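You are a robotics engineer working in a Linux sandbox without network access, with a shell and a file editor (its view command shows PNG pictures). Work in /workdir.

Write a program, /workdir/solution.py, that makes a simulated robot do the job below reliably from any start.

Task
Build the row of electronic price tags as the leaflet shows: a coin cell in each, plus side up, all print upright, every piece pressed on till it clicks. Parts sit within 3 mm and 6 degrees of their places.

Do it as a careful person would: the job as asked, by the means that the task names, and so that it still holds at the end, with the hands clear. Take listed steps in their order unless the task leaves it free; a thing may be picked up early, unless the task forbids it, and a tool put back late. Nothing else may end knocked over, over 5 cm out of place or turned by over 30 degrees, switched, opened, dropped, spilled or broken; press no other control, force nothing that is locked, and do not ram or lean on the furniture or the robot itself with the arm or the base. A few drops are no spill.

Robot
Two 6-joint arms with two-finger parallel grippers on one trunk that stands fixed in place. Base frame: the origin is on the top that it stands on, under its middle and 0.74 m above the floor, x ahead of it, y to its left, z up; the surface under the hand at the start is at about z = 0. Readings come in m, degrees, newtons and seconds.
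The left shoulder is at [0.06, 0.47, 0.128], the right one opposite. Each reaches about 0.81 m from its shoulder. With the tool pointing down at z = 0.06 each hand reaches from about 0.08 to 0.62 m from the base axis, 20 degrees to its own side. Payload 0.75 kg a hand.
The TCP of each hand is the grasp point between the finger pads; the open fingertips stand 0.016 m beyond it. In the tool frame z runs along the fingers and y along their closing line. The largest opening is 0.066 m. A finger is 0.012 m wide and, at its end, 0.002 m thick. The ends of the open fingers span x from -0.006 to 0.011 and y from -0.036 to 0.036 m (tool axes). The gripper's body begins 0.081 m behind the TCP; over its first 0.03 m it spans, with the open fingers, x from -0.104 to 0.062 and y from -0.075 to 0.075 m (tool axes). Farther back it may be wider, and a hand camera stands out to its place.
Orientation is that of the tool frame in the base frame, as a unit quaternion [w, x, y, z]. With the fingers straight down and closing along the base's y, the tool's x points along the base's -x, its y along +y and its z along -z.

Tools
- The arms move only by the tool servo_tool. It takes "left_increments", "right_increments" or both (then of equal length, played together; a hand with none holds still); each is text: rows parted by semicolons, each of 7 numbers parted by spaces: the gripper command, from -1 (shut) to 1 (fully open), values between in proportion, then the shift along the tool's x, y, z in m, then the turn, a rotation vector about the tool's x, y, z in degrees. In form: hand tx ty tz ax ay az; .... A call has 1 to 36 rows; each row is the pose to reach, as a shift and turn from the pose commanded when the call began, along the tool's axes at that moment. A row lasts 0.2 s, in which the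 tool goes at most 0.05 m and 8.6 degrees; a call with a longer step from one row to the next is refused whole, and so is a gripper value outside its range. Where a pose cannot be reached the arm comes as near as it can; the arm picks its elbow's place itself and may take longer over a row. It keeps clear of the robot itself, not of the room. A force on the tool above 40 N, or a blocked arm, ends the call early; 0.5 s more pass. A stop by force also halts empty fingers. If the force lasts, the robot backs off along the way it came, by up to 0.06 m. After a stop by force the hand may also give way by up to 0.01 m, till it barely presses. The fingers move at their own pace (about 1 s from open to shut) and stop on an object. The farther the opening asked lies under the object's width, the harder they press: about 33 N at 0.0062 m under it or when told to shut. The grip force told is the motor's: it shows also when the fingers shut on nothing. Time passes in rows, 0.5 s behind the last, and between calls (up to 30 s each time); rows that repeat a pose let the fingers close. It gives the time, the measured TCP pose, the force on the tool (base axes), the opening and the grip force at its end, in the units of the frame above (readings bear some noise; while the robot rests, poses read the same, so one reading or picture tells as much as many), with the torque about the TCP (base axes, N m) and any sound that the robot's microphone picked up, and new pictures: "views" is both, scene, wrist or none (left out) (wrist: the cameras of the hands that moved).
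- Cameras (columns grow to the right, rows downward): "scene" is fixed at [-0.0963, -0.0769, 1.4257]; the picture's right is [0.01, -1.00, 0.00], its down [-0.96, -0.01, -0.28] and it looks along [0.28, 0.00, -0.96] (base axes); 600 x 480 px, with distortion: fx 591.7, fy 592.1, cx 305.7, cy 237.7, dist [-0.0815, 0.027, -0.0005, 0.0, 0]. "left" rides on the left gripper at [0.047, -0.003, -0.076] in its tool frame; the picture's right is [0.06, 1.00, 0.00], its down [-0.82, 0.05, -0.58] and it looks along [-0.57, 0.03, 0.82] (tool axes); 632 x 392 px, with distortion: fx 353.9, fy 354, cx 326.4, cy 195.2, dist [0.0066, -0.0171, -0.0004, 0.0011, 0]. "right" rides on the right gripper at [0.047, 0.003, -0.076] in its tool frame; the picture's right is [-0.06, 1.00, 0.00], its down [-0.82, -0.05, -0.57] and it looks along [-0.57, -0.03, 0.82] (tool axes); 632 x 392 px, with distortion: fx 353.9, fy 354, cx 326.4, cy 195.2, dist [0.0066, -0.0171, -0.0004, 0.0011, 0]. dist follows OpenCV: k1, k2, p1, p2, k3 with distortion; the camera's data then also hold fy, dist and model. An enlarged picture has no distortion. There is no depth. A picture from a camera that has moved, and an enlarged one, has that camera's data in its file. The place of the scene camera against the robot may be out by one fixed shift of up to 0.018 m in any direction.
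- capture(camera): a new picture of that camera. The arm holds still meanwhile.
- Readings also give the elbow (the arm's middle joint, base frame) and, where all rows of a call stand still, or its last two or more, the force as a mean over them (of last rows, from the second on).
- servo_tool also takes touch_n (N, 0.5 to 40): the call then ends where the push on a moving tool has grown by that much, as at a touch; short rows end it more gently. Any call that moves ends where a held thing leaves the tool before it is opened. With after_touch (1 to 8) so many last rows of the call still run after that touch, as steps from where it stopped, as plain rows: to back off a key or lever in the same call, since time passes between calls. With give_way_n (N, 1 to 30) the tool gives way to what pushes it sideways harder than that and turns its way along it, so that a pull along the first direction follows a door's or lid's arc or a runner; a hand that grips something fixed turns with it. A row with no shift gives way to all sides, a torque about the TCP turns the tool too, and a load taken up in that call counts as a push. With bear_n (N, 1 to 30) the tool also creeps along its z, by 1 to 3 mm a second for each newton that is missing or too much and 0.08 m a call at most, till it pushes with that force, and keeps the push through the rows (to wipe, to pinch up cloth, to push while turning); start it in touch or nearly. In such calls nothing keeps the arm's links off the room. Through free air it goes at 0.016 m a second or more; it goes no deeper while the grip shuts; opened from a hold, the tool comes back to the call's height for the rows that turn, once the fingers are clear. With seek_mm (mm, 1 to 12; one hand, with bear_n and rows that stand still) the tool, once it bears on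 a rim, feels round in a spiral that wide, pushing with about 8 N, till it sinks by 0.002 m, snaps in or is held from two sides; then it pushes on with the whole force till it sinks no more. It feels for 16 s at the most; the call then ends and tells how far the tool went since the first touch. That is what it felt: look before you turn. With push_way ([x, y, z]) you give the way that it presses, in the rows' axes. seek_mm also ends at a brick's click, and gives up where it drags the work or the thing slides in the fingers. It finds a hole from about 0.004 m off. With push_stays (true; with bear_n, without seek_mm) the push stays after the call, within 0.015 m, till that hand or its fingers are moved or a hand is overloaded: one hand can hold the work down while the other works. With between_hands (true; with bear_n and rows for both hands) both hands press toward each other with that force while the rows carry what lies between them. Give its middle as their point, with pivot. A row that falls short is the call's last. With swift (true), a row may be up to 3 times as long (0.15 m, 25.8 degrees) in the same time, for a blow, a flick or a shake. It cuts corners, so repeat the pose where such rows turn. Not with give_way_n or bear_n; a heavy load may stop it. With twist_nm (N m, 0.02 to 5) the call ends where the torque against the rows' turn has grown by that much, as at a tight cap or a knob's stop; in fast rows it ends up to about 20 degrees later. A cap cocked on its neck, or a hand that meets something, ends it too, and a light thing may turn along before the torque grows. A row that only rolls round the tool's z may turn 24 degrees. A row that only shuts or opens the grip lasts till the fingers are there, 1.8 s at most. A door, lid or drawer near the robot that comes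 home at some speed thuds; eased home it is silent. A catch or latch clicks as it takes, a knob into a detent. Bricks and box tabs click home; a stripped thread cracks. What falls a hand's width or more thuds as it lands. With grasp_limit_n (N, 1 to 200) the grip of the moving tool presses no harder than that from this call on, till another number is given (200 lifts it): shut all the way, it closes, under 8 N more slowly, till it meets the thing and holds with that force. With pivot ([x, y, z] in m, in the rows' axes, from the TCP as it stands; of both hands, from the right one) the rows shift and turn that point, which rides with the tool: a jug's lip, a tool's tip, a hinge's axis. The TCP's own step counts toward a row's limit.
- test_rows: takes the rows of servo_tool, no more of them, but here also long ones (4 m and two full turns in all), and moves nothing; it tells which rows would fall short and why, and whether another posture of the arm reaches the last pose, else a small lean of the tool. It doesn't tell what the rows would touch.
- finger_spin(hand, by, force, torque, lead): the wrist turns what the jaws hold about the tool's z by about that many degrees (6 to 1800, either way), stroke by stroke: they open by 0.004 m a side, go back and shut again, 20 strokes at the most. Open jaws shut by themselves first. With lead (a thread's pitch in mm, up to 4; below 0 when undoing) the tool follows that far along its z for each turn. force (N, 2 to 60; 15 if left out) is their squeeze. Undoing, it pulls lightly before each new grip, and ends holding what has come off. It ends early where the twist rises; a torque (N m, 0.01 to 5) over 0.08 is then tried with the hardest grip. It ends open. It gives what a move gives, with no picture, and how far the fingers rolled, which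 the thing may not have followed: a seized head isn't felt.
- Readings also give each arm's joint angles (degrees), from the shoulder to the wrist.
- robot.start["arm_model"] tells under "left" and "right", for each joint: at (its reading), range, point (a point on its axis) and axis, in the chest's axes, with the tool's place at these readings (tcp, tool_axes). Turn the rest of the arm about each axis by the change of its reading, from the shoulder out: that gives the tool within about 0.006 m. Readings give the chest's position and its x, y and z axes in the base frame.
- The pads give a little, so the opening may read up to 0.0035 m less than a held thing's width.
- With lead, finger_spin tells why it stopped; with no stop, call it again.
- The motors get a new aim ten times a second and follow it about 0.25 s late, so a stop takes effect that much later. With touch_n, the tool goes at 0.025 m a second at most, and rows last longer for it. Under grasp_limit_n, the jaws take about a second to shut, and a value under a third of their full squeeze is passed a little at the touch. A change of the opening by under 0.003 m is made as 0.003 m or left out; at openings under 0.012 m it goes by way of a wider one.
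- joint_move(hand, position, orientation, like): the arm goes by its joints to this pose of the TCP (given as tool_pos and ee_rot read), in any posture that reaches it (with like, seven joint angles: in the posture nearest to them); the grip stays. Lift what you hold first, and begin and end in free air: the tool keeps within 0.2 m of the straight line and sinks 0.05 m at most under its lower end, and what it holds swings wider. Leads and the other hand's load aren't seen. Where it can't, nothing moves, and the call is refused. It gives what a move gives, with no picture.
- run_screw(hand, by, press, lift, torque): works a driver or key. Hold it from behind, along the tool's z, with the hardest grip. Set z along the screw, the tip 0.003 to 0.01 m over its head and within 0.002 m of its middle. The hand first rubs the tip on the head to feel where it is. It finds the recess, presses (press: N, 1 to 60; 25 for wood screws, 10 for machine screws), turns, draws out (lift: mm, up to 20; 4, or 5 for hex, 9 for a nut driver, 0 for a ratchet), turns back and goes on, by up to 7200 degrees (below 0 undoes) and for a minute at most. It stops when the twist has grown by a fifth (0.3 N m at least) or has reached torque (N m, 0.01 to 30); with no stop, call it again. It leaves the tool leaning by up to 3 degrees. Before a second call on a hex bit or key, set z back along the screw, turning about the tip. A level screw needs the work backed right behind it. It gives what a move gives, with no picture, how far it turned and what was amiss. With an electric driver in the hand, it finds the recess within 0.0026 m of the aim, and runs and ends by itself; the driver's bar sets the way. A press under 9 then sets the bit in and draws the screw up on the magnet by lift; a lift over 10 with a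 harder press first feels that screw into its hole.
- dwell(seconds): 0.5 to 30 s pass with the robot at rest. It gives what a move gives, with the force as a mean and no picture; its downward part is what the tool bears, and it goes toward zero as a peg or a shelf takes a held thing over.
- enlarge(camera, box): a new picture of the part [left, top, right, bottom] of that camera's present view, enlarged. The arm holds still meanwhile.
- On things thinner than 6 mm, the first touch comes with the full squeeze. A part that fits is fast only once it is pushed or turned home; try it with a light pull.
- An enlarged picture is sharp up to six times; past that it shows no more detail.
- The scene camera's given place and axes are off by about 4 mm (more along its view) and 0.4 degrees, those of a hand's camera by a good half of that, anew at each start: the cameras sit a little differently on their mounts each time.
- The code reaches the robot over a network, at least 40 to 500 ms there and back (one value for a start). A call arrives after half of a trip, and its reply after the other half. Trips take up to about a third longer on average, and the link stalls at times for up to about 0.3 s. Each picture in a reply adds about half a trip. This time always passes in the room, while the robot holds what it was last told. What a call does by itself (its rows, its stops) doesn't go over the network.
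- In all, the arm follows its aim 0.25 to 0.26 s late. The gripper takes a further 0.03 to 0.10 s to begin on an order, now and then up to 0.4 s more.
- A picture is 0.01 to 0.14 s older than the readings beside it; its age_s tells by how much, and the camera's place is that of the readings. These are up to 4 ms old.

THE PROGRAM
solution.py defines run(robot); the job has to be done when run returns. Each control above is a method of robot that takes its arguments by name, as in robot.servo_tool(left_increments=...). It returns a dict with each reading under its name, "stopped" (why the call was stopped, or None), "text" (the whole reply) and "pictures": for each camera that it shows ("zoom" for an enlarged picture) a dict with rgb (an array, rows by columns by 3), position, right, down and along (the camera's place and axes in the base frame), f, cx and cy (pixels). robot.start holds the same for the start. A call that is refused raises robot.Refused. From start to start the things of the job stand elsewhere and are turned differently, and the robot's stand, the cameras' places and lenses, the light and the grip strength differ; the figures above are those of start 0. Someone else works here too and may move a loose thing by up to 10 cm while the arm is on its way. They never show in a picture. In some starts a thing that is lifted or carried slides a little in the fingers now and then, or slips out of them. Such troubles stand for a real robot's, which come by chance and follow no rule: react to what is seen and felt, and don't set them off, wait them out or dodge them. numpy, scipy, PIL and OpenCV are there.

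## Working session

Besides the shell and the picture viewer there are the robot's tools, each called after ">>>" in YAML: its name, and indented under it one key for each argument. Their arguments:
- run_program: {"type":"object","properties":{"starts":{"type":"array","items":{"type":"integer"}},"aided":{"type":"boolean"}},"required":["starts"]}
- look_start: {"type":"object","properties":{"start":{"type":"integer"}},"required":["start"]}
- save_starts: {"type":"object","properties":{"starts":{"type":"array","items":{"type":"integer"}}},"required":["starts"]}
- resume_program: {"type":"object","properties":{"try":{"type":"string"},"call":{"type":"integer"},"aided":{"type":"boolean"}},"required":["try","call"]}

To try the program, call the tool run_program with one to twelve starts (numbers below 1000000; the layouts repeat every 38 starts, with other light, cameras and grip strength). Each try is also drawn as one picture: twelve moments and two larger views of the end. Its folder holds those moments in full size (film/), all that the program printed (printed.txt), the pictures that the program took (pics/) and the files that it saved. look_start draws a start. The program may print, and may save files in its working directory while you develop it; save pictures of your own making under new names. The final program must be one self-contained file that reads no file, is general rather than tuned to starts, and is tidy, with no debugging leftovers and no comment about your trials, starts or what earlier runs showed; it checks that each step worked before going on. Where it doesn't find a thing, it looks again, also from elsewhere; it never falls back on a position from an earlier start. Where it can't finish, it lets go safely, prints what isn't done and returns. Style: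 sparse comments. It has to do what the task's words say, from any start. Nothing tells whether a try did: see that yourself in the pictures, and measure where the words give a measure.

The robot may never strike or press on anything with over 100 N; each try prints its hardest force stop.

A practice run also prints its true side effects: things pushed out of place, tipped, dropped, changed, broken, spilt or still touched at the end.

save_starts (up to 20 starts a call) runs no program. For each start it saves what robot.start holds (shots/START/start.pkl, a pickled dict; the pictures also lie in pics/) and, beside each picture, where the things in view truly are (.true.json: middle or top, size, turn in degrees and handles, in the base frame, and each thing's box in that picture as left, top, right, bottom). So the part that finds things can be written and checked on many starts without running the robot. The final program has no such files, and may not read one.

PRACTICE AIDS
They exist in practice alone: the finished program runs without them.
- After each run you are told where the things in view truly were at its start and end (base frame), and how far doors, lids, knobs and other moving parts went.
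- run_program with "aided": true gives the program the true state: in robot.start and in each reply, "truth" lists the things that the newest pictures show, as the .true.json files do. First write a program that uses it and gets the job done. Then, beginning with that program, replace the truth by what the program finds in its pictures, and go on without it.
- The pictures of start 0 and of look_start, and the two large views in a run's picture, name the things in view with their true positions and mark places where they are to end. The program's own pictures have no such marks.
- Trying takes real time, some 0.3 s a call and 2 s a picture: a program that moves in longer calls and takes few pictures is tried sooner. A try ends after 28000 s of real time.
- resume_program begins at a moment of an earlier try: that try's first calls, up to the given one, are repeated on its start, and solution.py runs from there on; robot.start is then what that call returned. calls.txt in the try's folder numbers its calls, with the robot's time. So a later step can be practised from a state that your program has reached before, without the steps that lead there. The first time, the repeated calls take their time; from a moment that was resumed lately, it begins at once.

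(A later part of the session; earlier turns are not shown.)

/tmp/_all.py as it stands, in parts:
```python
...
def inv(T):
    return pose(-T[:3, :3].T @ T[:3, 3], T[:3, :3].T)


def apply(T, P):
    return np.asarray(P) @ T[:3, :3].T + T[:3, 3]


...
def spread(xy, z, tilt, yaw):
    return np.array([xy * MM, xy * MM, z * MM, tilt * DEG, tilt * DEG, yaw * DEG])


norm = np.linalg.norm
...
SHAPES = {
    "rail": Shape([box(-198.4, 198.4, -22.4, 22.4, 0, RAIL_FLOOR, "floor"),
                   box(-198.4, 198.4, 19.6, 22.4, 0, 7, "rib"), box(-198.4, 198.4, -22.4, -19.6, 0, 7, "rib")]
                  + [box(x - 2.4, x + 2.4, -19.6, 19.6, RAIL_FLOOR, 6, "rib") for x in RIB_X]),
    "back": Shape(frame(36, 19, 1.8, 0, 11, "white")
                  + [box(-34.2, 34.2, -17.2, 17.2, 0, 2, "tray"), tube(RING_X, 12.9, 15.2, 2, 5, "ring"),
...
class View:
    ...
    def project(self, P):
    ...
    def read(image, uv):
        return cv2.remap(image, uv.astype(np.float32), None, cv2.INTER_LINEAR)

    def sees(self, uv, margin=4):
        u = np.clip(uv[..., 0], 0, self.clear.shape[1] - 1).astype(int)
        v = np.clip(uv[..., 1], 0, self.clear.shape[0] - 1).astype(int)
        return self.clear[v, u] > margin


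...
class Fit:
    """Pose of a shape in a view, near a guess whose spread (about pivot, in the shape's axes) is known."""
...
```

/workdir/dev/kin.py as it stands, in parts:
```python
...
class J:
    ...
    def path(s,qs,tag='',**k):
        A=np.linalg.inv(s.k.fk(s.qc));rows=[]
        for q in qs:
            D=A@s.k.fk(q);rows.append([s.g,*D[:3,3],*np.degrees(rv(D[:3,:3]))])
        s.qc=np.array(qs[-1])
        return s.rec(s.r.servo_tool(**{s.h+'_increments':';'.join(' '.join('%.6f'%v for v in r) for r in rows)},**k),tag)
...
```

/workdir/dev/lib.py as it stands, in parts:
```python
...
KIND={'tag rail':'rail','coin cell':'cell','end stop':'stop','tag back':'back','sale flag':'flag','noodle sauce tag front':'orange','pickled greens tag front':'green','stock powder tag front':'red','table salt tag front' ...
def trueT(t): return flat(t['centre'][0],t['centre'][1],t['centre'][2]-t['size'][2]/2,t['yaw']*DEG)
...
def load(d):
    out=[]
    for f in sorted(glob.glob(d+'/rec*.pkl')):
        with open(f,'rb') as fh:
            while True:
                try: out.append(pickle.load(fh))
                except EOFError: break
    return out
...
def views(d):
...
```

```bash
cd /workdir; cat src/b_models.py src/c_fit.py
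```

```text
# ---------------------------------------------------------------- shapes of the parts
# Part frame: origin under the middle, x to the row's right, y to the print's top. Sizes in mm.

COLOUR = {k: np.array(v, float) for k, v in dict(
    wood=(180, 130, 82), mat=(60, 60, 57), stand=(88, 86, 82), paper=(215, 203, 185),
    rib=(140, 150, 182), floor=(118, 127, 156), white=(200, 192, 172), tray=(172, 164, 148),
    ring=(50, 48, 48), board=(38, 108, 52), chip=(38, 34, 32), gold=(215, 175, 75),
    screen=(185, 183, 163), header=(58, 56, 54), steel=(165, 155, 140), pink=(210, 70, 128),
    yellow=(220, 184, 48), orange=(215, 108, 42), green=(52, 135, 66), red=(180, 42, 36),
    black=(52, 51, 50)).items()}
SIDE_SHADE = 0.62


def box(x0, x1, y0, y1, z0, z1, colour):
    return np.array([x0, y0, z0]) * MM, np.array([x1, y1, z1]) * MM, None, colour


def tube(x, inner, outer, z0, z1, colour):
    return box(x - outer, x + outer, -outer, outer, z0, z1, colour)[:2] + (inner * MM, colour)


def frame(hx, hy, wall, z0, z1, colour):
    return [box(-hx, hx, hy - wall, hy, z0, z1, colour), box(-hx, hx, -hy, wall - hy, z0, z1, colour),
            box(-hx, wall - hx, -hy, hy, z0, z1, colour), box(hx - wall, hx, -hy, hy, z0, z1, colour)]


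class Shape:
    """Upright boxes and tubes, with points along their edges."""

    def __init__(self, solids):
        self.solids = solids
        self.lo = np.array([s[0] for s in solids])
        self.hi = np.array([s[1] for s in solids])
        self.colours = np.array([COLOUR[s[3]] for s in solids])
        self.size = self.hi.max(0) - self.lo.min(0)
        edges = [e for s in solids for e in self.edges_of(*s[:3])]
        self.points = np.vstack([e[0] for e in edges])
        self.tangents = np.vstack([e[1] for e in edges])

    @staticmethod
    def edges_of(lo, hi, inner):
        levels = (lo[2], hi[2]) if hi[2] - lo[2] > 1.2 * MM else (hi[2],)
        if inner is not None:
            a = np.arange(48) * np.pi / 24
            c, s, mid = np.cos(a), np.sin(a), (lo + hi) / 2
            for r in {inner, (hi[0] - lo[0]) / 2} - {0}:
                for z in levels:
                    yield np.c_[mid[0] + r * c, mid[1] + r * s, z + 0 * a], np.c_[-s, c, 0 * a]
            return
        for k in range(3):
            n = int((hi[k] - lo[k]) / (1.7 * MM))
            if n < 4:
                continue
            along = np.linspace(lo[k], hi[k], n + 2)[1:-1]
            ends = [(lo[0], hi[0]), (lo[1], hi[1]), levels]
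            ends[k] = (0,)
            for corner in [(x, y, z) for x in ends[0] for y in ends[1] for z in ends[2]]:
                t = np.eye(3)[k]
                yield corner + along[:, None] * t, np.tile(t, (n, 1))

    def shifted(self, p):
        return [(lo + p, hi + p, inner, colour) for lo, hi, inner, colour in self.solids]

    def cast(self, origin, rays):
        """Distance and colour of each ray's first hit; inf where it misses."""
        rays = np.where(np.abs(rays) < 1e-9, 1e-9, rays)
        best, colour = np.full(len(rays), np.inf), np.zeros((len(rays), 3))
        recip = 1 / rays.T
        for (lo, hi, inner, _), tint in zip(self.solids, self.colours):
            a, b = (lo - origin)[:, None] * recip, (hi - origin)[:, None] * recip
            near, far = np.minimum(a, b), np.maximum(a, b)
            enter, leave = near.max(0), far.min(0)
            if inner is not None:
                o, d2 = (origin - (lo + hi) / 2)[:2], (rays[:, :2] ** 2).sum(1)
                mid = -(rays[:, :2] @ o) / d2
                miss2 = o @ o - mid ** 2 * d2
                half, hole = (np.sqrt(np.maximum(r * r - miss2, 0) / d2) for r in ((hi[0] - lo[0]) / 2, inner))
                enter, leave = np.maximum(near[2], mid - half), np.minimum(far[2], mid + half)
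                enter = np.where(np.abs(enter - mid) < hole, mid + hole, enter)
            hit = (enter < leave) & (enter > 0) & (enter < best)
            best[hit] = enter[hit]
            colour[hit] = tint * np.where(enter[hit] > near[2][hit], SIDE_SHADE, 1.0)[:, None]
        return best, colour


def front_shape(colour):
    return Shape([box(-36, 36, -19, 19, FRONT_LIP, 9, colour), box(-33.8, 33.8, -16.8, 16.8, 0, FRONT_LIP, colour),
                  box(-30.3, 30.3, -14.7, 6, 9, 9.1, "screen"), box(-30.3, 30.3, 6, 14.7, 9, 9.1, "header")])


FRONT_LIP = 3.0
RING_X = -12.0
TAG_X = (-135.0, -57.0, 57.0, 135.0)
STOP_X = (-185.0, 185.0)
RIB_X = [s * x for x in (18, 96, 174, 196) for s in (-1, 1)]
RAIL_FLOOR = 3.0
CELL_X = (-75.0, -25.0, 25.0, 75.0)
STAND_TOP = 13.0
FRONTS = ("orange", "green", "red", "black")
SHAPES = {
    "rail": Shape([box(-198.4, 198.4, -22.4, 22.4, 0, RAIL_FLOOR, "floor"),
                   box(-198.4, 198.4, 19.6, 22.4, 0, 7, "rib"), box(-198.4, 198.4, -22.4, -19.6, 0, 7, "rib")]
                  + [box(x - 2.4, x + 2.4, -19.6, 19.6, RAIL_FLOOR, 6, "rib") for x in RIB_X]),
    "back": Shape(frame(36, 19, 1.8, 0, 11, "white")
                  + [box(-34.2, 34.2, -17.2, 17.2, 0, 2, "tray"), tube(RING_X, 12.9, 15.2, 2, 5, "ring"),
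                     box(RING_X - 7, RING_X + 7, -2.5, 2.5, 2, 2.3, "gold"), box(5.3, 33.3, -15.5, 15.5, 2, 3.2, "board"),
                     box(13.7, 24.5, -5.2, 5.2, 3.2, 3.3, "chip")]),
    "cell": Shape([tube(0, 0, 12.25, 0, 5, "steel")]),
    "stand": Shape([box(-100, 100, -20, 20, 0, 4, "stand")]),
    "flag": Shape([box(-15, 15, -19, 19, 0, 16, "pink"), box(-14.3, 14.3, 15.4, 18.2, 16, 16.1, "white")]),
    "stop": Shape([box(-8, 8, -19, 19, 0, 16, "yellow")]),
    **{colour: front_shape(colour) for colour in FRONTS},
}


# ---------------------------------------------------------------- fitting shapes to a picture

TIP = np.array([0.003, 0, 0.016])
# One finger's outline in the tool frame, y counted from its pad.
FINGER = np.array([[-13, 0, -52], [-1.9, 0, 16], [8.3, 0, 16], [8.5, 2, 16], [13.7, 24.7, -19.5],
                   [17, 26, -19.5], [17, 90, -19.5], [-13, 90, -52]]) * MM


def finger_outlines(gap):
    return [(FINGER + EY * gap / 2) * (1, side, 1) for side in (1, -1)]


class View:
    """A hand camera's picture. Poses in it are in the tool frame."""

    def __init__(self, picture, mount, gap):
        self.rgb = picture["rgb"].astype(np.float32)
        self.f = np.array([picture["f"], picture.get("fy", picture["f"])])
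        self.centre = np.array([picture["cx"], picture["cy"]])
        self.dist = np.array(picture.get("dist", np.zeros(5)), float)
        self.gap = gap
        self.sharp = cv2.GaussianBlur(self.rgb, (0, 0), 0.7)
        self.soft = cv2.GaussianBlur(self.rgb, (0, 0), 2.5)
        self.set_mount(mount)

    def set_mount(self, mount):
        self.mount, self.to_camera = mount, inv(mount)
        hidden = np.zeros(self.rgb.shape[:2], np.uint8)
        for outline in finger_outlines(self.gap):
            Q = apply(self.to_camera, outline)
            cv2.fillPoly(hidden, [np.int32(Q[:, :2] / Q[:, 2:] * self.f + self.centre)], 1)
        hidden[[0, -1]] = hidden[:, [0, -1]] = 1
        self.clear = cv2.distanceTransform(1 - hidden, cv2.DIST_L2, 3)

    def project(self, P):
        Q = apply(self.to_camera, P)
        z = np.maximum(Q[..., 2], 1e-3)
        x, y = np.clip(Q[..., 0] / z, -1.5, 1.5), np.clip(Q[..., 1] / z, -1.5, 1.5)
        k1, k2, p1, p2, k3 = self.dist
        r2 = x * x + y * y
        k = 1 + r2 * (k1 + r2 * (k2 + r2 * k3))
        return np.stack([x * k + 2 * p1 * x * y + p2 * (r2 + 2 * x * x),
                         y * k + p1 * (r2 + 2 * y * y) + 2 * p2 * x * y], -1) * self.f + self.centre

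    @staticmethod
    def read(image, uv):
        return cv2.remap(image, uv.astype(np.float32), None, cv2.INTER_LINEAR)

    def sees(self, uv, margin=4):
        u = np.clip(uv[..., 0], 0, self.clear.shape[1] - 1).astype(int)
        v = np.clip(uv[..., 1], 0, self.clear.shape[0] - 1).astype(int)
        return self.clear[v, u] > margin


def contrast(a, b):
    return 2 * (a - b) / (a + b + 16)


def visible_edges(view, shape, T, others=()):
    """Edge points that show, with the colour steps expected across them over wood and over the mat."""
    P, t = apply(T, shape.points), shape.tangents @ T[:3, :3].T
    eye = view.mount[:3, 3]
    keep = view.sees(view.project(P)) & (norm(P - eye, axis=1) < 0.55)
    P, t, index = P[keep], t[keep], np.flatnonzero(keep)
    far = norm(P - eye, axis=1)
    ray = (P - eye) / far[:, None]
    across = np.cross(ray, t)
    length = norm(across, axis=1)
    across /= np.maximum(length, 1e-9)[:, None]
    rays = np.vstack([ray + across * px / view.f[0] for px in (0.05, -0.05, 1.5, -1.5)])
    depth, colour = shape.cast(apply(inv(T), eye), rays @ T[:3, :3])
    depth, colour = depth.reshape(4, -1), colour.reshape(4, -1, 3)
    keep = (np.abs(depth[:2].min(0) - far) < 0.5 * MM) & (length > 0.3)
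    keep &= (np.abs(colour[0] - colour[1]).sum(1) > 1) & (RNG.random(len(far)) < length * 0.16 / far + 0.15)
    for other, To in others:
        wide = np.vstack([ray + across * px / view.f[0] for px in (4, -4)])
        keep &= other.cast(apply(inv(To), eye), wide @ To[:3, :3])[0].reshape(2, -1).min(0) > far - MM
    steps = []
    for ground in ("wood", "mat"):
        sides = np.where(np.isinf(depth[2:])[..., None], COLOUR[ground] * 0.85, colour[2:])
        steps.append(contrast(sides[0], sides[1]))
    steps = np.stack(steps, 1)
    keep &= norm(steps, axis=2).max(1) > 0.15
    return shape.points[index[keep]], shape.tangents[index[keep]], across[keep] @ T[:3, :3], steps[keep]


class Edges:
    """How well the picture shows each expected edge, at offsets along the edge's normal."""

    def __init__(self, view, T, points, tangents, across, steps, reach):
        P, R = apply(T, points), T[:3, :3]
        self.uv = uv = view.project(P)
        moves = np.stack([view.project(P + R[:, k] * 1e-5) - uv for k in range(3)], -1) / 1e-5
        along = np.einsum("nik,nk->ni", moves, tangents)
        along /= norm(along, axis=1)[:, None]
        normal = np.c_[-along[:, 1], along[:, 0]]
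        pull = np.einsum("ni,nik->nk", normal, moves)
        sign = np.sign((pull * across).sum(1))[:, None]
        self.normal, pull = normal * sign, pull * sign
        self.J = np.c_[pull, np.cross(points, pull)]
        self.reach = reach
        grid = uv[:, None] + np.arange(-reach - 1, reach + 2)[:, None] * self.normal[:, None]
        line = sum(view.read(view.sharp, grid + k * along[:, None]) for k in (-2, 0, 2)) / 3
        slope = line[:, 2:] - line[:, :-2]
        level = view.read(view.soft, grid[:, 1:-1]) + 8
        size = norm(steps, axis=2) + 1e-6
        way = steps / size[..., None]
        step = slope / level
        match = np.einsum("nkc,ngc->nkg", step, way)
        stray = np.sqrt(np.maximum((step ** 2).sum(2)[..., None] - match ** 2, 0))
        score = np.clip(match - 0.6 * stray, 0, None) / (0.18 * size[:, None] + 0.03)
        ground = score.argmax(2)[..., None]
        self.score = np.tanh(score.max(2)) * view.sees(grid[:, 1:-1], 3)
        self.raw = np.take_along_axis(np.einsum("nkc,ngc->nkg", slope, way), ground, 2)[..., 0]

    def peaks(self):
        a, b, c = self.raw[:, :-2], self.raw[:, 1:-1], self.raw[:, 2:]
        is_peak = (b > a) & (b >= c)
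        place = np.arange(1 - self.reach, self.reach) + 0.5 * (c - a) / np.where(is_peak, 2 * b - a - c, np.inf)
        return place, self.score[:, 1:-1] * is_peak

    def search(self, root):
        """The best small motion by ever narrower random draws; root is the prior's square root."""
        A, rows = self.J @ root, np.arange(len(self.J))
        drawn, width = np.zeros((1, 6)), np.eye(6) * 1.2
        for count, blur in ((1500, 0.16), (700, 0.1), (500, 0.06), (400, 0.04), (300, 0.02)):
            table = ndimage.maximum_filter1d(self.score, 1 + 2 * int(blur * self.reach), axis=1)
            table = ndimage.gaussian_filter1d(table, 0.7 + blur * self.reach / 2, axis=1)
            table[:, [0, -1]] = 0
            x = np.vstack([drawn, drawn[RNG.integers(len(drawn), size=count)] + RNG.normal(size=(count, 6)) @ width])
            k = np.clip(np.rint(x @ A.T).astype(int) + self.reach, 0, 2 * self.reach)
            value = table[rows, k].mean(1) - 0.004 * (x ** 2).sum(1)
            drawn = x[np.argsort(-value)[:20]]
            width = np.linalg.cholesky(np.linalg.inv(A.T @ A / len(A) / (blur * self.reach / 2.5) ** 2 + 4 * np.eye(6))).T
        return root @ drawn[0]

    def refine(self, prior, mean):
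        place, weight = self.peaks()
        x = np.zeros(6)
        for sigma in (2.2, 1.6, 1.2, 0.9, 0.8, 0.7):
            near = weight * np.exp(-0.5 * ((place - (self.J @ x)[:, None]) / sigma) ** 2)
            total = near.sum(1) + 1e-9
            w = total / (total + 0.15)
            info = self.J.T @ (self.J * w[:, None]) / 2.0
            x = np.linalg.solve(info + prior, self.J.T @ (w * (near * place).sum(1) / total) / 2.0 + prior @ mean)
        self.found = (weight * (np.abs(place - (self.J @ x)[:, None]) < 1.5)).max(1) > 0.25
        return x, info


class Fit:
    """Pose of a shape in a view, near a guess whose spread (about pivot, in the shape's axes) is known."""

    def __init__(self, view, shape, guess, sigma, others=(), pivot=(0, 0, 0)):
        lever = np.eye(6)
        lever[:3, 3:] = np.cross(pivot, np.eye(3)).T
        root = lever * sigma
        prior = np.linalg.inv(root @ root.T)
        self.T, self.quality, self.count, self.info = guess, 0.0, 0, np.zeros((6, 6))
        for stage in range(4):
            if stage < 3:
                seen = visible_edges(view, shape, self.T, others)
            if len(seen[0]) < 12:
                self.quality = 0.0
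                return
            if stage == 0:
                few = [a[::1 + len(a) // 350] for a in seen]
                reach = 2.5 * norm(Edges(view, self.T, *few, 2).J @ root, axis=1).mean()
                x = Edges(view, self.T, *few, int(np.clip(reach, 8, 70))).search(root)
            else:
                self.edges = Edges(view, self.T, *seen, 7)
                x, self.info = self.edges.refine(prior, offset(self.T, guess))
                self.quality, self.count = self.edges.found.mean(), len(seen[0])
            self.T = self.T @ twist(x)
        self.cov = np.linalg.inv(self.info + prior)
```

```bash
cd /workdir; cat dev/lib.py dev/rec.py dev/karm.py dev/e4.py dev/mont.py
```

```text
import glob,pickle,sys,time,os
_src=''.join(open(f).read() for f in sorted(glob.glob('/workdir/src/[a-y]_*.py')))
open('/tmp/_all.py','w').write(_src)
exec(compile(_src,'/tmp/_all.py','exec'))
from mont import mont
np.set_printoptions(suppress=True,precision=2,linewidth=200)
def qR(q): return Rotation.from_quat([q[1],q[2],q[3],q[0]]).as_matrix()
def toolT(r,h): return pose(r[h+'_tool_pos'],qR(r[h+'_ee_rot']))
def camT(p): return pose(p['position'],Rotation.from_matrix(np.c_[p['right'],p['down'],p['along']]).as_matrix())
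KIND={'tag rail':'rail','coin cell':'cell','end stop':'stop','tag back':'back','sale flag':'flag','noodle sauce tag front':'orange','pickled greens tag front':'green','stock powder tag front':'red','table salt tag front':'black','cell stand':'stand'}
def trueT(t): return flat(t['centre'][0],t['centre'][1],t['centre'][2]-t['size'][2]/2,t['yaw']*DEG)
def overlay(view,fits,S=2):
    im=cv2.resize(view.rgb[...,::-1].clip(0,255).astype('u1'),None,fx=S,fy=S,interpolation=cv2.INTER_CUBIC)
    for f in fits:
        if not hasattr(f,'edges'):continue
        for uv,ok in zip(f.edges.uv,f.edges.found):
            cv2.circle(im,tuple(int(v) for v in ((uv+.5)*S-.5)*8),6,(0,255,0) if ok else (0,0,255),-1,cv2.LINE_AA,3)
    return im
def show(x): return np.r_[x[:3]/MM,x[3:]/DEG]
def load(d):
    out=[]
    for f in sorted(glob.glob(d+'/rec*.pkl')):
        with open(f,'rb') as fh:
            while True:
                try: out.append(pickle.load(fh))
                except EOFError: break
    return out
def pic(r,c):
    p=r['pictures'][c];return {**p,'rgb':cv2.imdecode(p['rgb'],1)}
def rundir(n): return glob.glob('/workdir/runs/%03d_*'%n)[0]
def views(d):
    out=[]
    for n,k,r in load(d):
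        if r and n!='start':
            for h in('left','right'):
                if h in r.get('pictures',{}):
                    p=pic(r,h);Tt=toolT(r,h);v=View(p,inv(Tt)@camT(p),r[h+'_finger_gap']);v.T=Tt;v.hand=h;v.r=r;out.append(v)
    return out


import pickle as _pk, time as _tm
class _Rec:
    def __init__(s,robot):
        s._r=robot;s.start=robot.start;s.Refused=robot.Refused;s._n=0;s._sz=0;s._f=None;s._put('start',{},robot.start)
    def _put(s,name,k,r):
        r=dict(r)
        if 'pictures' in r: r['pictures']={c:{**p,'rgb':cv2.imencode('.png',p['rgb'])[1]} for c,p in r['pictures'].items()}
        s.note(name,k,r)
    def note(s,name,k,r=None):
        if s._f is None or s._f.tell()>30e6:
            s._f=open('rec%02d.pkl'%s._n,'wb');s._n+=1
        _pk.dump((name,k,r),s._f);s._f.flush()
    def __getattr__(s,name):
        def f(**k):
            r=getattr(s._r,name)(**k);s._put(name,k,r);return r
        return f
_run=run
def run(robot):
    global NOTE
    r=_Rec(robot);NOTE=r.note
    _run(r)
def rz(a):
    c, s = np.cos(a), np.sin(a)
    return np.array([[c, -s, 0], [s, c, 0], [0, 0, 1]])


def ry(a):
    c, s = np.cos(a), np.sin(a)
    return np.array([[c, 0, s], [0, 1, 0], [-s, 0, c]])


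class Linkage:
    LOW = np.array([-170, -100, 16, -170, -100, -172]) * DEG
    HIGH = np.array([170, 68, 175, 170, 123, 172]) * DEG

    def __init__(self, start, hand):
        model = start["arm_model"][hand]
        points = np.array(model["point"] + [model["tcp"]])[[1, 3, 5, 7]]
        links = np.diff(points, axis=0)
        self.shoulder = points[0] + start["chest position"]
        self.upper, self.fore, self.hand = norm(links, axis=1)
        self.crank = np.arccos(links[0, 2] / self.upper) - model["at"][1] * DEG

    def forward(self, q):
        waist = rz(q[0])
        forearm = waist @ ry(q[1] + q[2])
        R = forearm @ rz(q[3]) @ ry(q[4]) @ rz(q[5])
        elbow = self.shoulder + waist @ ry(q[1] + self.crank)[:, 2] * self.upper
        return pose(elbow + forearm[:, 2] * self.fore + R[:, 2] * self.hand, R)

    def inverse(self, T):
        w = T[:3, 3] - T[:3, 2] * self.hand - self.shoulder
        d, a, b = norm(w), self.upper, self.fore
        bend = np.arccos(np.clip((d * d - a * a - b * b) / (2 * a * b), -1, 1))
        lift = np.arctan2(np.hypot(w[0], w[1]), w[2]) - np.arctan2(b * np.sin(bend), a + b * np.cos(bend))
        waist = np.arctan2(w[1], w[0])
        W = (rz(waist) @ ry(lift + bend)).T @ T[:3, :3]
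        return np.array([waist, lift - self.crank, bend + self.crank, np.arctan2(W[1, 2], W[0, 2]),
                         np.arccos(np.clip(W[2, 2], -1, 1)), np.arctan2(W[2, 1], -W[2, 0])])
def readT(r,h):
    q=r[h+'_ee_rot'];return pose(r[h+'_tool_pos'],Rotation.from_quat([*q[1:],q[0]]).as_matrix())
class A0:
    def __init__(s,robot,h):
        s.r,s.h=robot,h;s.k=Linkage(robot.start,h);s.q=s.k.inverse(readT(robot.start,h));s.g=1
    def rows(s,q1):
        k=s.k;A,B=k.forward(s.q),k.forward(q1)
        cyl=lambda T:np.array([np.arctan2(*(T[:3,3]-k.shoulder)[1::-1]),norm((T[:3,3]-k.shoulder)[:2]),T[2,3]])
        a,b=cyl(A),cyl(B);n=int(max(norm(A[:3,3]-B[:3,3])/.03,np.abs(q1-s.q).sum()/(8*DEG)))+1
        out=[]
        for i in range(1,n+1):
            T=k.forward(s.q+(q1-s.q)*i/n);c=a+(b-a)*i/n
            T[:3,3]=[k.shoulder[0]+c[1]*np.cos(c[0]),k.shoulder[1]+c[1]*np.sin(c[0]),c[2]];out.append(T)
        return out
    def go(s,T,**kw):
        q1=s.k.inverse(T);Ts=s.rows(q1);cur=s.k.forward(s.q)
        for i in range(0,len(Ts),36):
            ch=Ts[i:i+36];rows=[]
            for T in ch:
                o=offset(cur,T);rows.append(' '.join('%.6f'%v for v in [s.g,*o[:3],*(o[3:]/DEG)]))
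            r=s.r.servo_tool(**{s.h+'_increments':';'.join(rows)},**(kw if i+36>=len(Ts) else {}));cur=ch[-1]
        s.q=q1
        e=offset(T,readT(r,s.h))
        if norm(e[:3])>.015 or r['stopped']:print(s.h,'off',(e[:3]/MM).round(),(e[3:]/DEG).round(),(q1/DEG).round(),r['text'][:200])
        return r
def run(robot):
    for h,sg in(('left',-1),('right',1)):
        a=A0(robot,h)
        T=a.k.forward(a.q);T[2,3]=max(T[2,3],.27);a.go(T)
    arms={}
    for h,sg in(('left',-1),('right',1)):
        a=arms[h]=A0(robot,h)
        T=pose([.3,-sg*.47,.26],ry(np.pi));q=Rotation.from_matrix(T[:3,:3]).as_quat()
        robot.joint_move(hand=h,position=list(T[:3,3]),orientation=[q[3],*q[:3]]);a.q=a.k.inverse(T)
    for h,sg in(('left',-1),('right',1)):
        a=arms[h]
        for az,r in((0,.33),(30,.33),(58,.33),(80,.27),(50,.5),(20,.48)):
            R=rz(sg*az*DEG)@ry(150*DEG)@rz(sg*168*DEG)
            a.go(pose(a.k.shoulder*[1,1,0]+rz(sg*az*DEG)@[r,0,.30],R),views='wrist')
        a.go(pose([.28,-sg*.45,.25],rz(-sg*90*DEG)@ry(np.pi)))
        tr=robot.start['truth']
        rail=[t for t in tr if t['name']=='tag rail']
        if rail and rail[0]['centre'][0]>.2:
            c=rail[0]['centre'];yaw=(rail[0]['yaw']%180-180)*DEG
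            for d,z in((.185,.12),(.135,.07),(.135,.04),(.057,.04)):
                p=apply(flat(c[0],c[1],0,yaw),[sg*d,0,z]);T=pose(p,rz(yaw+(0 if sg<0 else np.pi))@ry(np.pi));q=a.k.inverse(T)
                if np.all((q>a.k.LOW)&(q<a.k.HIGH)) and p[0]<.42:a.go(T,views='wrist')
            T=a.k.forward(a.q);T[2,3]=max(T[2,3],.09);a.go(T)
        a.go(pose([.28,-sg*.45,.25],rz(-sg*90*DEG)@ry(np.pi)))
import cv2,sys,numpy as np
def mont(ims,cols,out,scale=1):
    ims=[cv2.imread(i) if isinstance(i,str) else i for i in ims]
    ims=[cv2.resize(i,None,fx=scale,fy=scale,interpolation=cv2.INTER_CUBIC if scale>1 else cv2.INTER_AREA) for i in ims]
    h=max(i.shape[0] for i in ims);w=max(i.shape[1] for i in ims)
    rows=(len(ims)+cols-1)//cols
    M=np.zeros((rows*h,cols*w,3),np.uint8)
    for k,i in enumerate(ims):
        M[k//cols*h:k//cols*h+i.shape[0],k%cols*w:k%cols*w+i.shape[1]]=i
    cv2.imwrite(out,M)
if __name__=='__main__':
    mont(sys.argv[4:],int(sys.argv[2]),sys.argv[1],float(sys.argv[3]))
```

View /workdir/start0/pics/000_scene.png

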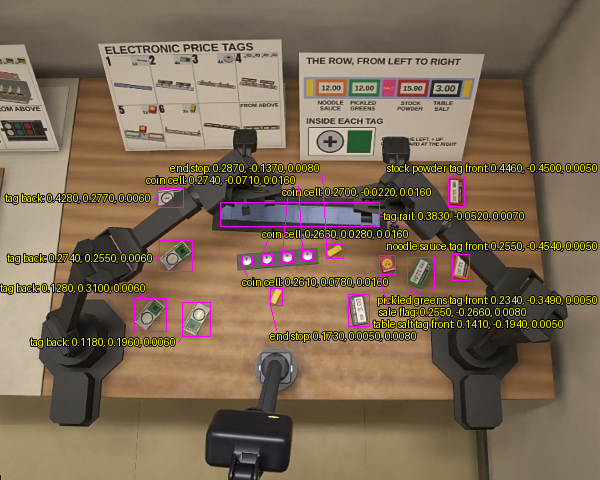

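```bash
cd /workdir; cat dev/t1.py dev/t3.py; ls runs/009_start0 runs/008_start1; python3 - <<'E'
import sys;sys.path.insert(0,'dev')
from lib import *
L=load('runs/009_start0')
print(len(L))
for n,k,r in L[:1]:
    print(r.keys())
    for t in r['truth']:print({a:b for a,b in t.items()})
E
```

```text
from lib import *
st,log=pickle.load(open('runs/008_start1/log.pkl','rb'))
ims=[]
for l in log:
    r=l['r'];h=l['h']
    if h not in r.get('pictures',{}):continue
    p=r['pictures'][h];Tt=toolT(r,h);v=View(p,inv(Tt)@camT(p),r[h+'_finger_gap'])
    t=min([t for t in st['truth'] if t['name']==('tag rail' if l['tag']=='rail' else l['tag'])],key=lambda t:norm(t['centre']-Tt[:3,3]))
    k=KIND[t['name']];T=trueT(t);t0=time.time()
    piv=apply(inv(T),Tt[:3,3])*[1,0,0] if k=='rail' else (0,0,0)
    f=Fit(v,SHAPES[k],inv(Tt)@T,spread(6,6,3,3),pivot=piv)
    print(k,'%.2f'%f.quality,f.count,show(offset(T,Tt@f.T)),show(np.sqrt(np.diag(f.cov))) if f.quality else '','%.2fs'%(time.time()-t0))
    ims.append(overlay(v,[f])[:480,330:950])
mont(ims,3,'dev/m.png')
from lib import *
ims=[]
X,Y=np.meshgrid(np.arange(.75,-.15,-.002),np.arange(.7,-.8,-.002),indexing='ij')
for s in (3,5,12,17,31,2):
    best=np.zeros(X.shape);im=np.zeros(X.shape+(3,),'u1');cnt=np.zeros(X.shape)
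    for v in views('runs/009_start%d'%s):
        if v.T[2,3]<.2:continue
        uv=v.project(apply(inv(v.T),np.stack([X,Y,X*0],-1)));w=v.read(v.clear,uv)
        m=(w>best)&(w>5);im[m]=v.read(v.rgb,uv)[m][:,::-1];best[m]=w[m]
    for y in(-.6,-.7): cv2.line(im,(int((.7-y)/.002),0),(int((.7-y)/.002),450),(0,255,255))
    for x in(.5,.6,0): cv2.line(im,(0,int((.75-x)/.002)),(750,int((.75-x)/.002)),(0,255,255))
    ims.append(im)
mont(ims,2,'dev/m.png')
runs/008_start1:
calls.txt
film.png
log.pkl
printed.txt
solution.py

runs/009_start0:
calls.txt
film
film.png
pics
printed.txt
rec00.pkl
solution.py
32
dict_keys(['stopped', 'text', 'time_s', 'left_tool_pos', 'left_ee_rot', 'left_force', 'left_wrist_torque', 'left_finger_gap', 'left_grasp_force', 'left_joint angles', 'left_elbow', 'right_tool_pos', 'right_ee_rot', 'right_force', 'right_wrist_torque', 'right_finger_gap', 'right_grasp_force', 'right_joint angles', 'right_elbow', 'chest position', 'chest axes', 'truth', 'pictures', 'arm_model'])
{'name': 'tag rail', 'centre': [0.383, -0.052, 0.007], 'size': [0.398, 0.045, 0.007], 'yaw': -92.0, 'tilt': 0, 'foot_top_z': [0.003, 0.01]}
{'name': 'coin cell', 'centre': [0.261, 0.078, 0.016], 'size': [0.024, 0.024, 0.005], 'yaw': -85.0, 'tilt': 0, 'foot_top_z': [0.013, 0.018]}
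{'name': 'coin cell', 'centre': [0.266, 0.028, 0.016], 'size': [0.024, 0.024, 0.005], 'yaw': -85.0, 'tilt': 0, 'foot_top_z': [0.013, 0.018]}
{'name': 'coin cell', 'centre': [0.27, -0.022, 0.016], 'size': [0.024, 0.024, 0.005], 'yaw': -85.0, 'tilt': 0, 'foot_top_z': [0.013, 0.018]}
{'name': 'coin cell', 'centre': [0.274, -0.071, 0.016], 'size': [0.024, 0.024, 0.005], 'yaw': -85.0, 'tilt': 0, 'foot_top_z': [0.013, 0.018]}
{'name': 'end stop', 'centre': [0.173, 0.005, 0.008], 'size': [0.016, 0.038, 0.016], 'yaw': -115.0, 'tilt': 0, 'foot_top_z': [0.0, 0.016]}
{'name': 'tag back', 'centre': [0.428, 0.277, 0.006], 'size': [0.072, 0.038, 0.011], 'yaw': -83.0, 'tilt': 0, 'foot_top_z': [0.0, 0.011]}
{'name': 'noodle sauce tag front', 'centre': [0.255, -0.454, 0.005], 'size': [0.072, 0.038, 0.009], 'yaw': 165.0, 'tilt': 0, 'foot_top_z': [0.0, 0.009]}
{'name': 'tag back', 'centre': [0.118, 0.196, 0.006], 'size': [0.072, 0.038, 0.011], 'yaw': 153.0, 'tilt': 0, 'foot_top_z': [0.0, 0.011]}
{'name': 'pickled greens tag front', 'centre': [0.234, -0.349, 0.005], 'size': [0.072, 0.038, 0.009], 'yaw': 151.0, 'tilt': 0, 'foot_top_z': [0.0, 0.009]}
{'name': 'sale flag', 'centre': [0.255, -0.266, 0.008], 'size': [0.03, 0.038, 0.016], 'yaw': 105.0, 'tilt': 0, 'foot_top_z': [0.0, 0.016]}
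{'name': 'tag back', 'centre': [0.274, 0.255, 0.006], 'size': [0.072, 0.038, 0.011], 'yaw': -49.0, 'tilt': 0, 'foot_top_z': [0.0, 0.011]}
{'name': 'stock powder tag front', 'centre': [0.446, -0.45, 0.005], 'size': [0.072, 0.038, 0.009], 'yaw': 175.0, 'tilt': 0, 'foot_top_z': [0.0, 0.009]}
{'name': 'tag back', 'centre': [0.128, 0.31, 0.006], 'size': [0.072, 0.038, 0.011], 'yaw': -36.0, 'tilt': 0, 'foot_top_z': [0.0, 0.011]}
{'name': 'table salt tag front', 'centre': [0.141, -0.194, 0.005], 'size': [0.072, 0.038, 0.009], 'yaw': 8.0, 'tilt': 0, 'foot_top_z': [0.0, 0.009]}
{'name': 'end stop', 'centre': [0.287, -0.137, 0.008], 'size': [0.016, 0.038, 0.016], 'yaw': 32.0, 'tilt': 0, 'foot_top_z': [0.0, 0.016]}
```

```bash
cd /workdir; python3 - <<'E'
import sys;sys.path.insert(0,'dev')
from lib import *
exec(open('dev/karm.py').read())
L=load('runs/009_start0')
for n,k,r in L[1:4]:
    print(n,{a:(b if len(str(b))<60 else '..') for a,b in k.items()});print(r['text'][:700]);print()
print(L[0][2]['pictures']['left'].keys())
for n,k,r in L:
    if n=='servo_tool' and 'pictures' in r and r['pictures']:print({c:p['age_s'] for c,p in r['pictures'].items()},end=' ')
E
cat dev/e3.py; cat dev/a4.py
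```

```text
servo_tool {'left_increments': '..'}
time_s: 2.4
left_tool_pos: [0.3436, 0.0625, 0.2689]
left_ee_rot: [-0.005, 0.004, 1.0, 0.008]
left_force: [-5.2, 7.3, -4.1]
left_wrist_torque: [-0.06, -0.09, -0.04]
left_finger_gap: 0.066
left_grasp_force: 0.0
left_joint angles: [55.2, 41.6, 0.0, 17.0, 0.0, 122.4, 54.6]
left_elbow: [0.1991, 0.2701, 0.3129]
right_tool_pos: [0.2694, -0.2286, 0.3326]
right_ee_rot: [-0.008, -0.002, 1.0, -0.005]
right_force: [1.7, 2.9, 3.1]
right_wrist_torque: [-0.11, 0.02, -0.05]
right_finger_gap: 0.066
right_grasp_force: 0.2
right_joint angles: [48.9, -3.5, 0.0, 73.8, 0.3, 110.8, 48.8]
right_elbow: [0.0869, -0.4393, 0.431]
left joints allow a turn about the tool's z of: [230.0, -120.0]
chest position: [0.0, -0.0

servo_tool {'right_increments': '..'}
time_s: 3.1
left_tool_pos: [0.3436, 0.0624, 0.2689]
left_ee_rot: [-0.005, 0.004, 1.0, 0.008]
left_force: [-4.1, 6.5, -2.9]
left_mean force: [-4.33, 6.88, -2.85]
left_wrist_torque: [-0.07, -0.07, -0.05]
left_finger_gap: 0.066
left_grasp_force: 0.0
left_joint angles: [55.2, 41.8, 0.0, 16.7, 0.0, 122.6, 54.6]
left_elbow: [0.1991, 0.2688, 0.312]
right_tool_pos: [0.2694, -0.2287, 0.3326]
right_ee_rot: [-0.008, -0.002, 1.0, -0.005]
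right_force: [-2.2, -1.4, -2.5]
right_mean force: [0.74, 1.29, 1.61]
right_wrist_torque: [0.01, -0.11, -0.04]
right_finger_gap: 0.066
right_grasp_force: 0.1
right_joint angles: [48.9, -3.6, 0.0, 73.8, 0.3, 110.8, 48.8]
right_elbow: [0.0869, -0.4393, 0.431]
right joints 

joint_move {'hand': 'left', 'position': [np.float64(0.3), np.float64(0.47), np.float64(0.26)], 'orientation': '..'}
time_s: 5.7
left_tool_pos: [0.3014, 0.4689, 0.2563]
left_ee_rot: [-0.008, 0.001, 1.0, 0.0]
left_force: [6.4, -1.1, 3.1]
left_wrist_torque: [-0.04, 0.1, 0.07]
left_finger_gap: 0.066
left_grasp_force: 0.0
left_joint angles: [0.3, -21.4, 0.0, 106.2, 0.0, 96.1, 0.2]
left_elbow: [0.006, 0.47, 0.429]
right_tool_pos: [0.2694, -0.2287, 0.3327]
right_ee_rot: [-0.008, -0.002, 1.0, -0.005]
right_force: [-1.5, -0.6, -3.0]
right_wrist_torque: [0.04, -0.06, -0.05]
right_finger_gap: 0.066
right_grasp_force: 0.1
right_joint angles: [48.9, -3.5, 0.0, 73.8, 0.3, 110.8, 48.8]
right_elbow: [0.0869, -0.4393, 0.431]
chest position: [0.0, -0.0001, 0.1281]
chest axes: [[1.0, 0.0, 0.0], [0.0, 1.0, 0.0], [0.0, 0.0, 1

dict_keys(['position', 'right', 'down', 'along', 'f', 'cx', 'cy', 'fy', 'dist', 'model', 'age_s', 'rgb'])
{'left': 0.035} {'left': 0.034} {'left': 0.024} {'left': 0.024} {'left': 0.024} {'left': 0.024} {'left': 0.05} {'left': 0.05} {'left': 0.026} {'left': 0.026} {'right': 0.024} {'right': 0.024} {'right': 0.034} {'right': 0.044} {'right': 0.034} {'right': 0.034} {'right': 0.026} {'right': 0.036} {'right': 0.046} {'right': 0.056} def run(robot):
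    tr=robot.start['truth']
    def find(n,y=None):
        c=[t for t in tr if t['name'].startswith(n)]
        return c[0] if y is None else min(c,key=lambda t:abs(t['centre'][1]-y))
    L=J(robot,'left');R=J(robot,'right');R.log=L.log
    def look(a,t,yaw,z=0.07,box=(160,0,480,198)):
        Rm=down(yaw);p=np.array(t['centre']);p[2]=z;p-=Rm[:,0]*0.0
        T=a.k.fk(a.qc);T[2,3]=0.13;a.line(T)
        a.line(T_(Rm,[p[0],p[1],0.13]));a.line(T_(Rm,p+Rm[:,0]*0.02),t['name'],views='wrist')
        r=robot.enlarge(camera=a.h,box=list(box));a.log.append(dict(tag='zoom',h=a.h,r=r))
    L.jm(T_(down(180),[0.3,0.35,0.2]));R.jm(T_(down(180),[0.3,-0.4,0.2]))
    b=find('tag back',0.388);look(L,b,145);look(L,b,235)
    look(L,find('end',0.3),159)
    look(L,find('coin',0.06),95,0.06)
    look(L,dict(name='rail',centre=[0.366,0.14,0]),88)
    look(L,dict(name='rail',centre=[0.366,0.16,0]),178)
    L.line(T_(down(180),[0.3,0.35,0.2]))
    look(R,find('noodle'),274);look(R,find('pick'),192);look(R,find('table'),176);look(R,find('stock'),228);look(R,find('sale'),225)
    pickle.dump((robot.start,L.log),open('log.pkl','wb'))
from kin import *
import cv2
from mont import mont
np.set_printoptions(suppress=True,precision=4,linewidth=200)
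# all start pictures warped onto a virtual nominal camera through the plane of the tips, then the median
K=np.array([[353.9,0,316],[0,353.9,196],[0,0,1]])
a=np.radians(35);Rv=np.array([[0,1,0],[-np.cos(a),0,-np.sin(a)],[-np.sin(a),0,np.cos(a)]]).T;pv=np.array([.047,0,-.075])
u,v=np.meshgrid(np.arange(0,632,.5),np.arange(0,392,.5))
D=np.stack([(u-316)/353.9,(v-196)/353.9,u*0+1],-1)@Rv.T
acc=[]
for s in range(38):
    d=pickle.load(open(f'shots/{s}/start.pkl','rb'))
    for h in('left','right'):
        p=d['pictures'][h];T=T_(qR(d[h+'_ee_rot']),d[h+'_tool_pos'])
        C=np.linalg.inv(T)@T_(np.c_[p['right'],p['down'],p['along']],p['position'])
        P=pv+D*((.008-pv[0])/D[...,:1]).clip(0,.11)
        Q=(P-C[:3,3])@C[:3,:3]
        im=cv2.remap(p['rgb'][...,::-1],(Q[...,0]/Q[...,2]*p['f']+p['cx']).astype('f4'),(Q[...,1]/Q[...,2]*p['f']+p['cy']).astype('f4'),cv2.INTER_LINEAR,borderMode=cv2.BORDER_REPLICATE)
        acc+= [im,im[:,::-1]]
m=np.median(np.array(acc)[:,:,:632],0)
m=(255*(m/255)**.5).astype('u1')
for x in range(0,632,40): cv2.putText(m,str(x//2),(x,12),0,.35,(255,0,0));m[:,x:x+1][::8]=(255,0,0)
for y in range(0,784,40): cv2.putText(m,str(y//2),(0,y),0,.35,(255,0,0));m[y,::8]=(255,0,0)
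log=pickle.load(open('runs/005_start1/log.pkl','rb'))
g=[l['r']['pictures']['left']['rgb'][...,::-1] for l in log if l['tag']=='grip']
g=[(255*(i/255)**.45).astype('u1') for i in (g[1],g[4])]
mont([m,np.vstack(g)],2,'dev/m.png',1.4)
```

```bash
cd /workdir; cp dev/karm.py src/d_arm.py; sed -i '1i\\n\n# ---------------------------------------------------------------- the arms\n' src/d_arm.py
cat > dev/t4.py <<'E'
from lib import *
from scipy.optimize import least_squares
out=[]
for s in (0,2,3,5,9,12,13,17,19,25,31,34):
    d='runs/009_start%d'%s;L=load(d);st=L[0][2]
    for v in views(d):
        fits=[]
        for t in v.r['truth']:
            if t['name'] not in KIND or t['tilt']>1:continue
            k=KIND[t['name']];T=trueT(t);G=inv(v.T)@T
            if k=='cell':continue
            piv=(0,0,0)
            if k=='rail':
                xs=np.c_[np.linspace(-.2,.2,21),np.zeros((21,2))];ok=v.sees(v.project(apply(G,xs)))
                if ok.sum()<3:continue
                piv=xs[ok].mean(0)
            elif not v.sees(v.project(G[:3,3]),15):continue
            far=norm(apply(G,piv)-v.mount[:3,3])
            f=Fit(v,SHAPES[k],G,spread(4+25*far,3+10*far,2.5,2.5),pivot=piv)
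            if f.quality>.7:fits.append((k,T,f.T,f.info,f.quality))
        out.append(dict(s=s,h=v.hand,T=v.T,mount=v.mount,fits=fits,q=v.r[v.hand+'_joint angles'],st={k:st[k] for k in('arm_model','chest position')}))
    print(s,[len(o['fits']) for o in out if o['s']==s])
pickle.dump(out,open('/tmp/t4.pkl','wb'))
E
time python3 dev/t4.py
```

```text
0 [1, 1, 3, 2, 3, 1, 2, 1, 1, 1, 3, 5, 6, 6, 4, 3, 1, 1, 1, 1]
2 [2, 2, 1, 2, 2, 2, 2, 2, 2, 1, 2, 3, 4, 2, 4, 3, 2, 2, 1, 1]
3 [2, 2, 3, 1, 2, 0, 3, 3, 1, 2, 2, 1]
5 [2, 4, 3, 3, 2, 2, 1, 1, 1, 1, 2, 4, 5, 4, 3, 1, 2, 1, 1, 0]
9 [2, 3, 3, 1, 2, 2, 1, 1, 1, 1, 1, 1, 3, 4, 2, 0, 2, 1, 0, 1]
12 [0, 2, 3, 4, 1, 1, 1, 1, 1, 1, 2, 4, 3, 4, 2, 0, 3, 2, 1, 1]
13 [2, 5, 3, 4, 3, 2, 2, 2, 2, 1, 1, 1, 3, 3, 2, 0, 2, 1, 1, 1]
17 [2, 3, 5, 3, 3, 2, 2, 2, 2, 1, 1, 2, 1, 2, 3, 0, 1, 1, 0, 1]
19 [2, 4, 4, 2, 3, 2, 2, 4, 3, 2, 2, 2, 0]
25 [3, 4, 4, 4, 3, 2, 3, 1, 1, 1, 2, 4, 2, 3, 6, 2, 3, 1, 1]
31 [2, 4, 3, 2, 3, 2, 2, 2, 2, 1, 3, 3, 6, 5, 3, 2, 2, 2, 1, 1]
34 [3, 4, 5, 4, 3, 3, 1, 2, 3, 3, 3, 1]
real	0m20.583s
user	0m37.059s
sys	0m0.306s
```

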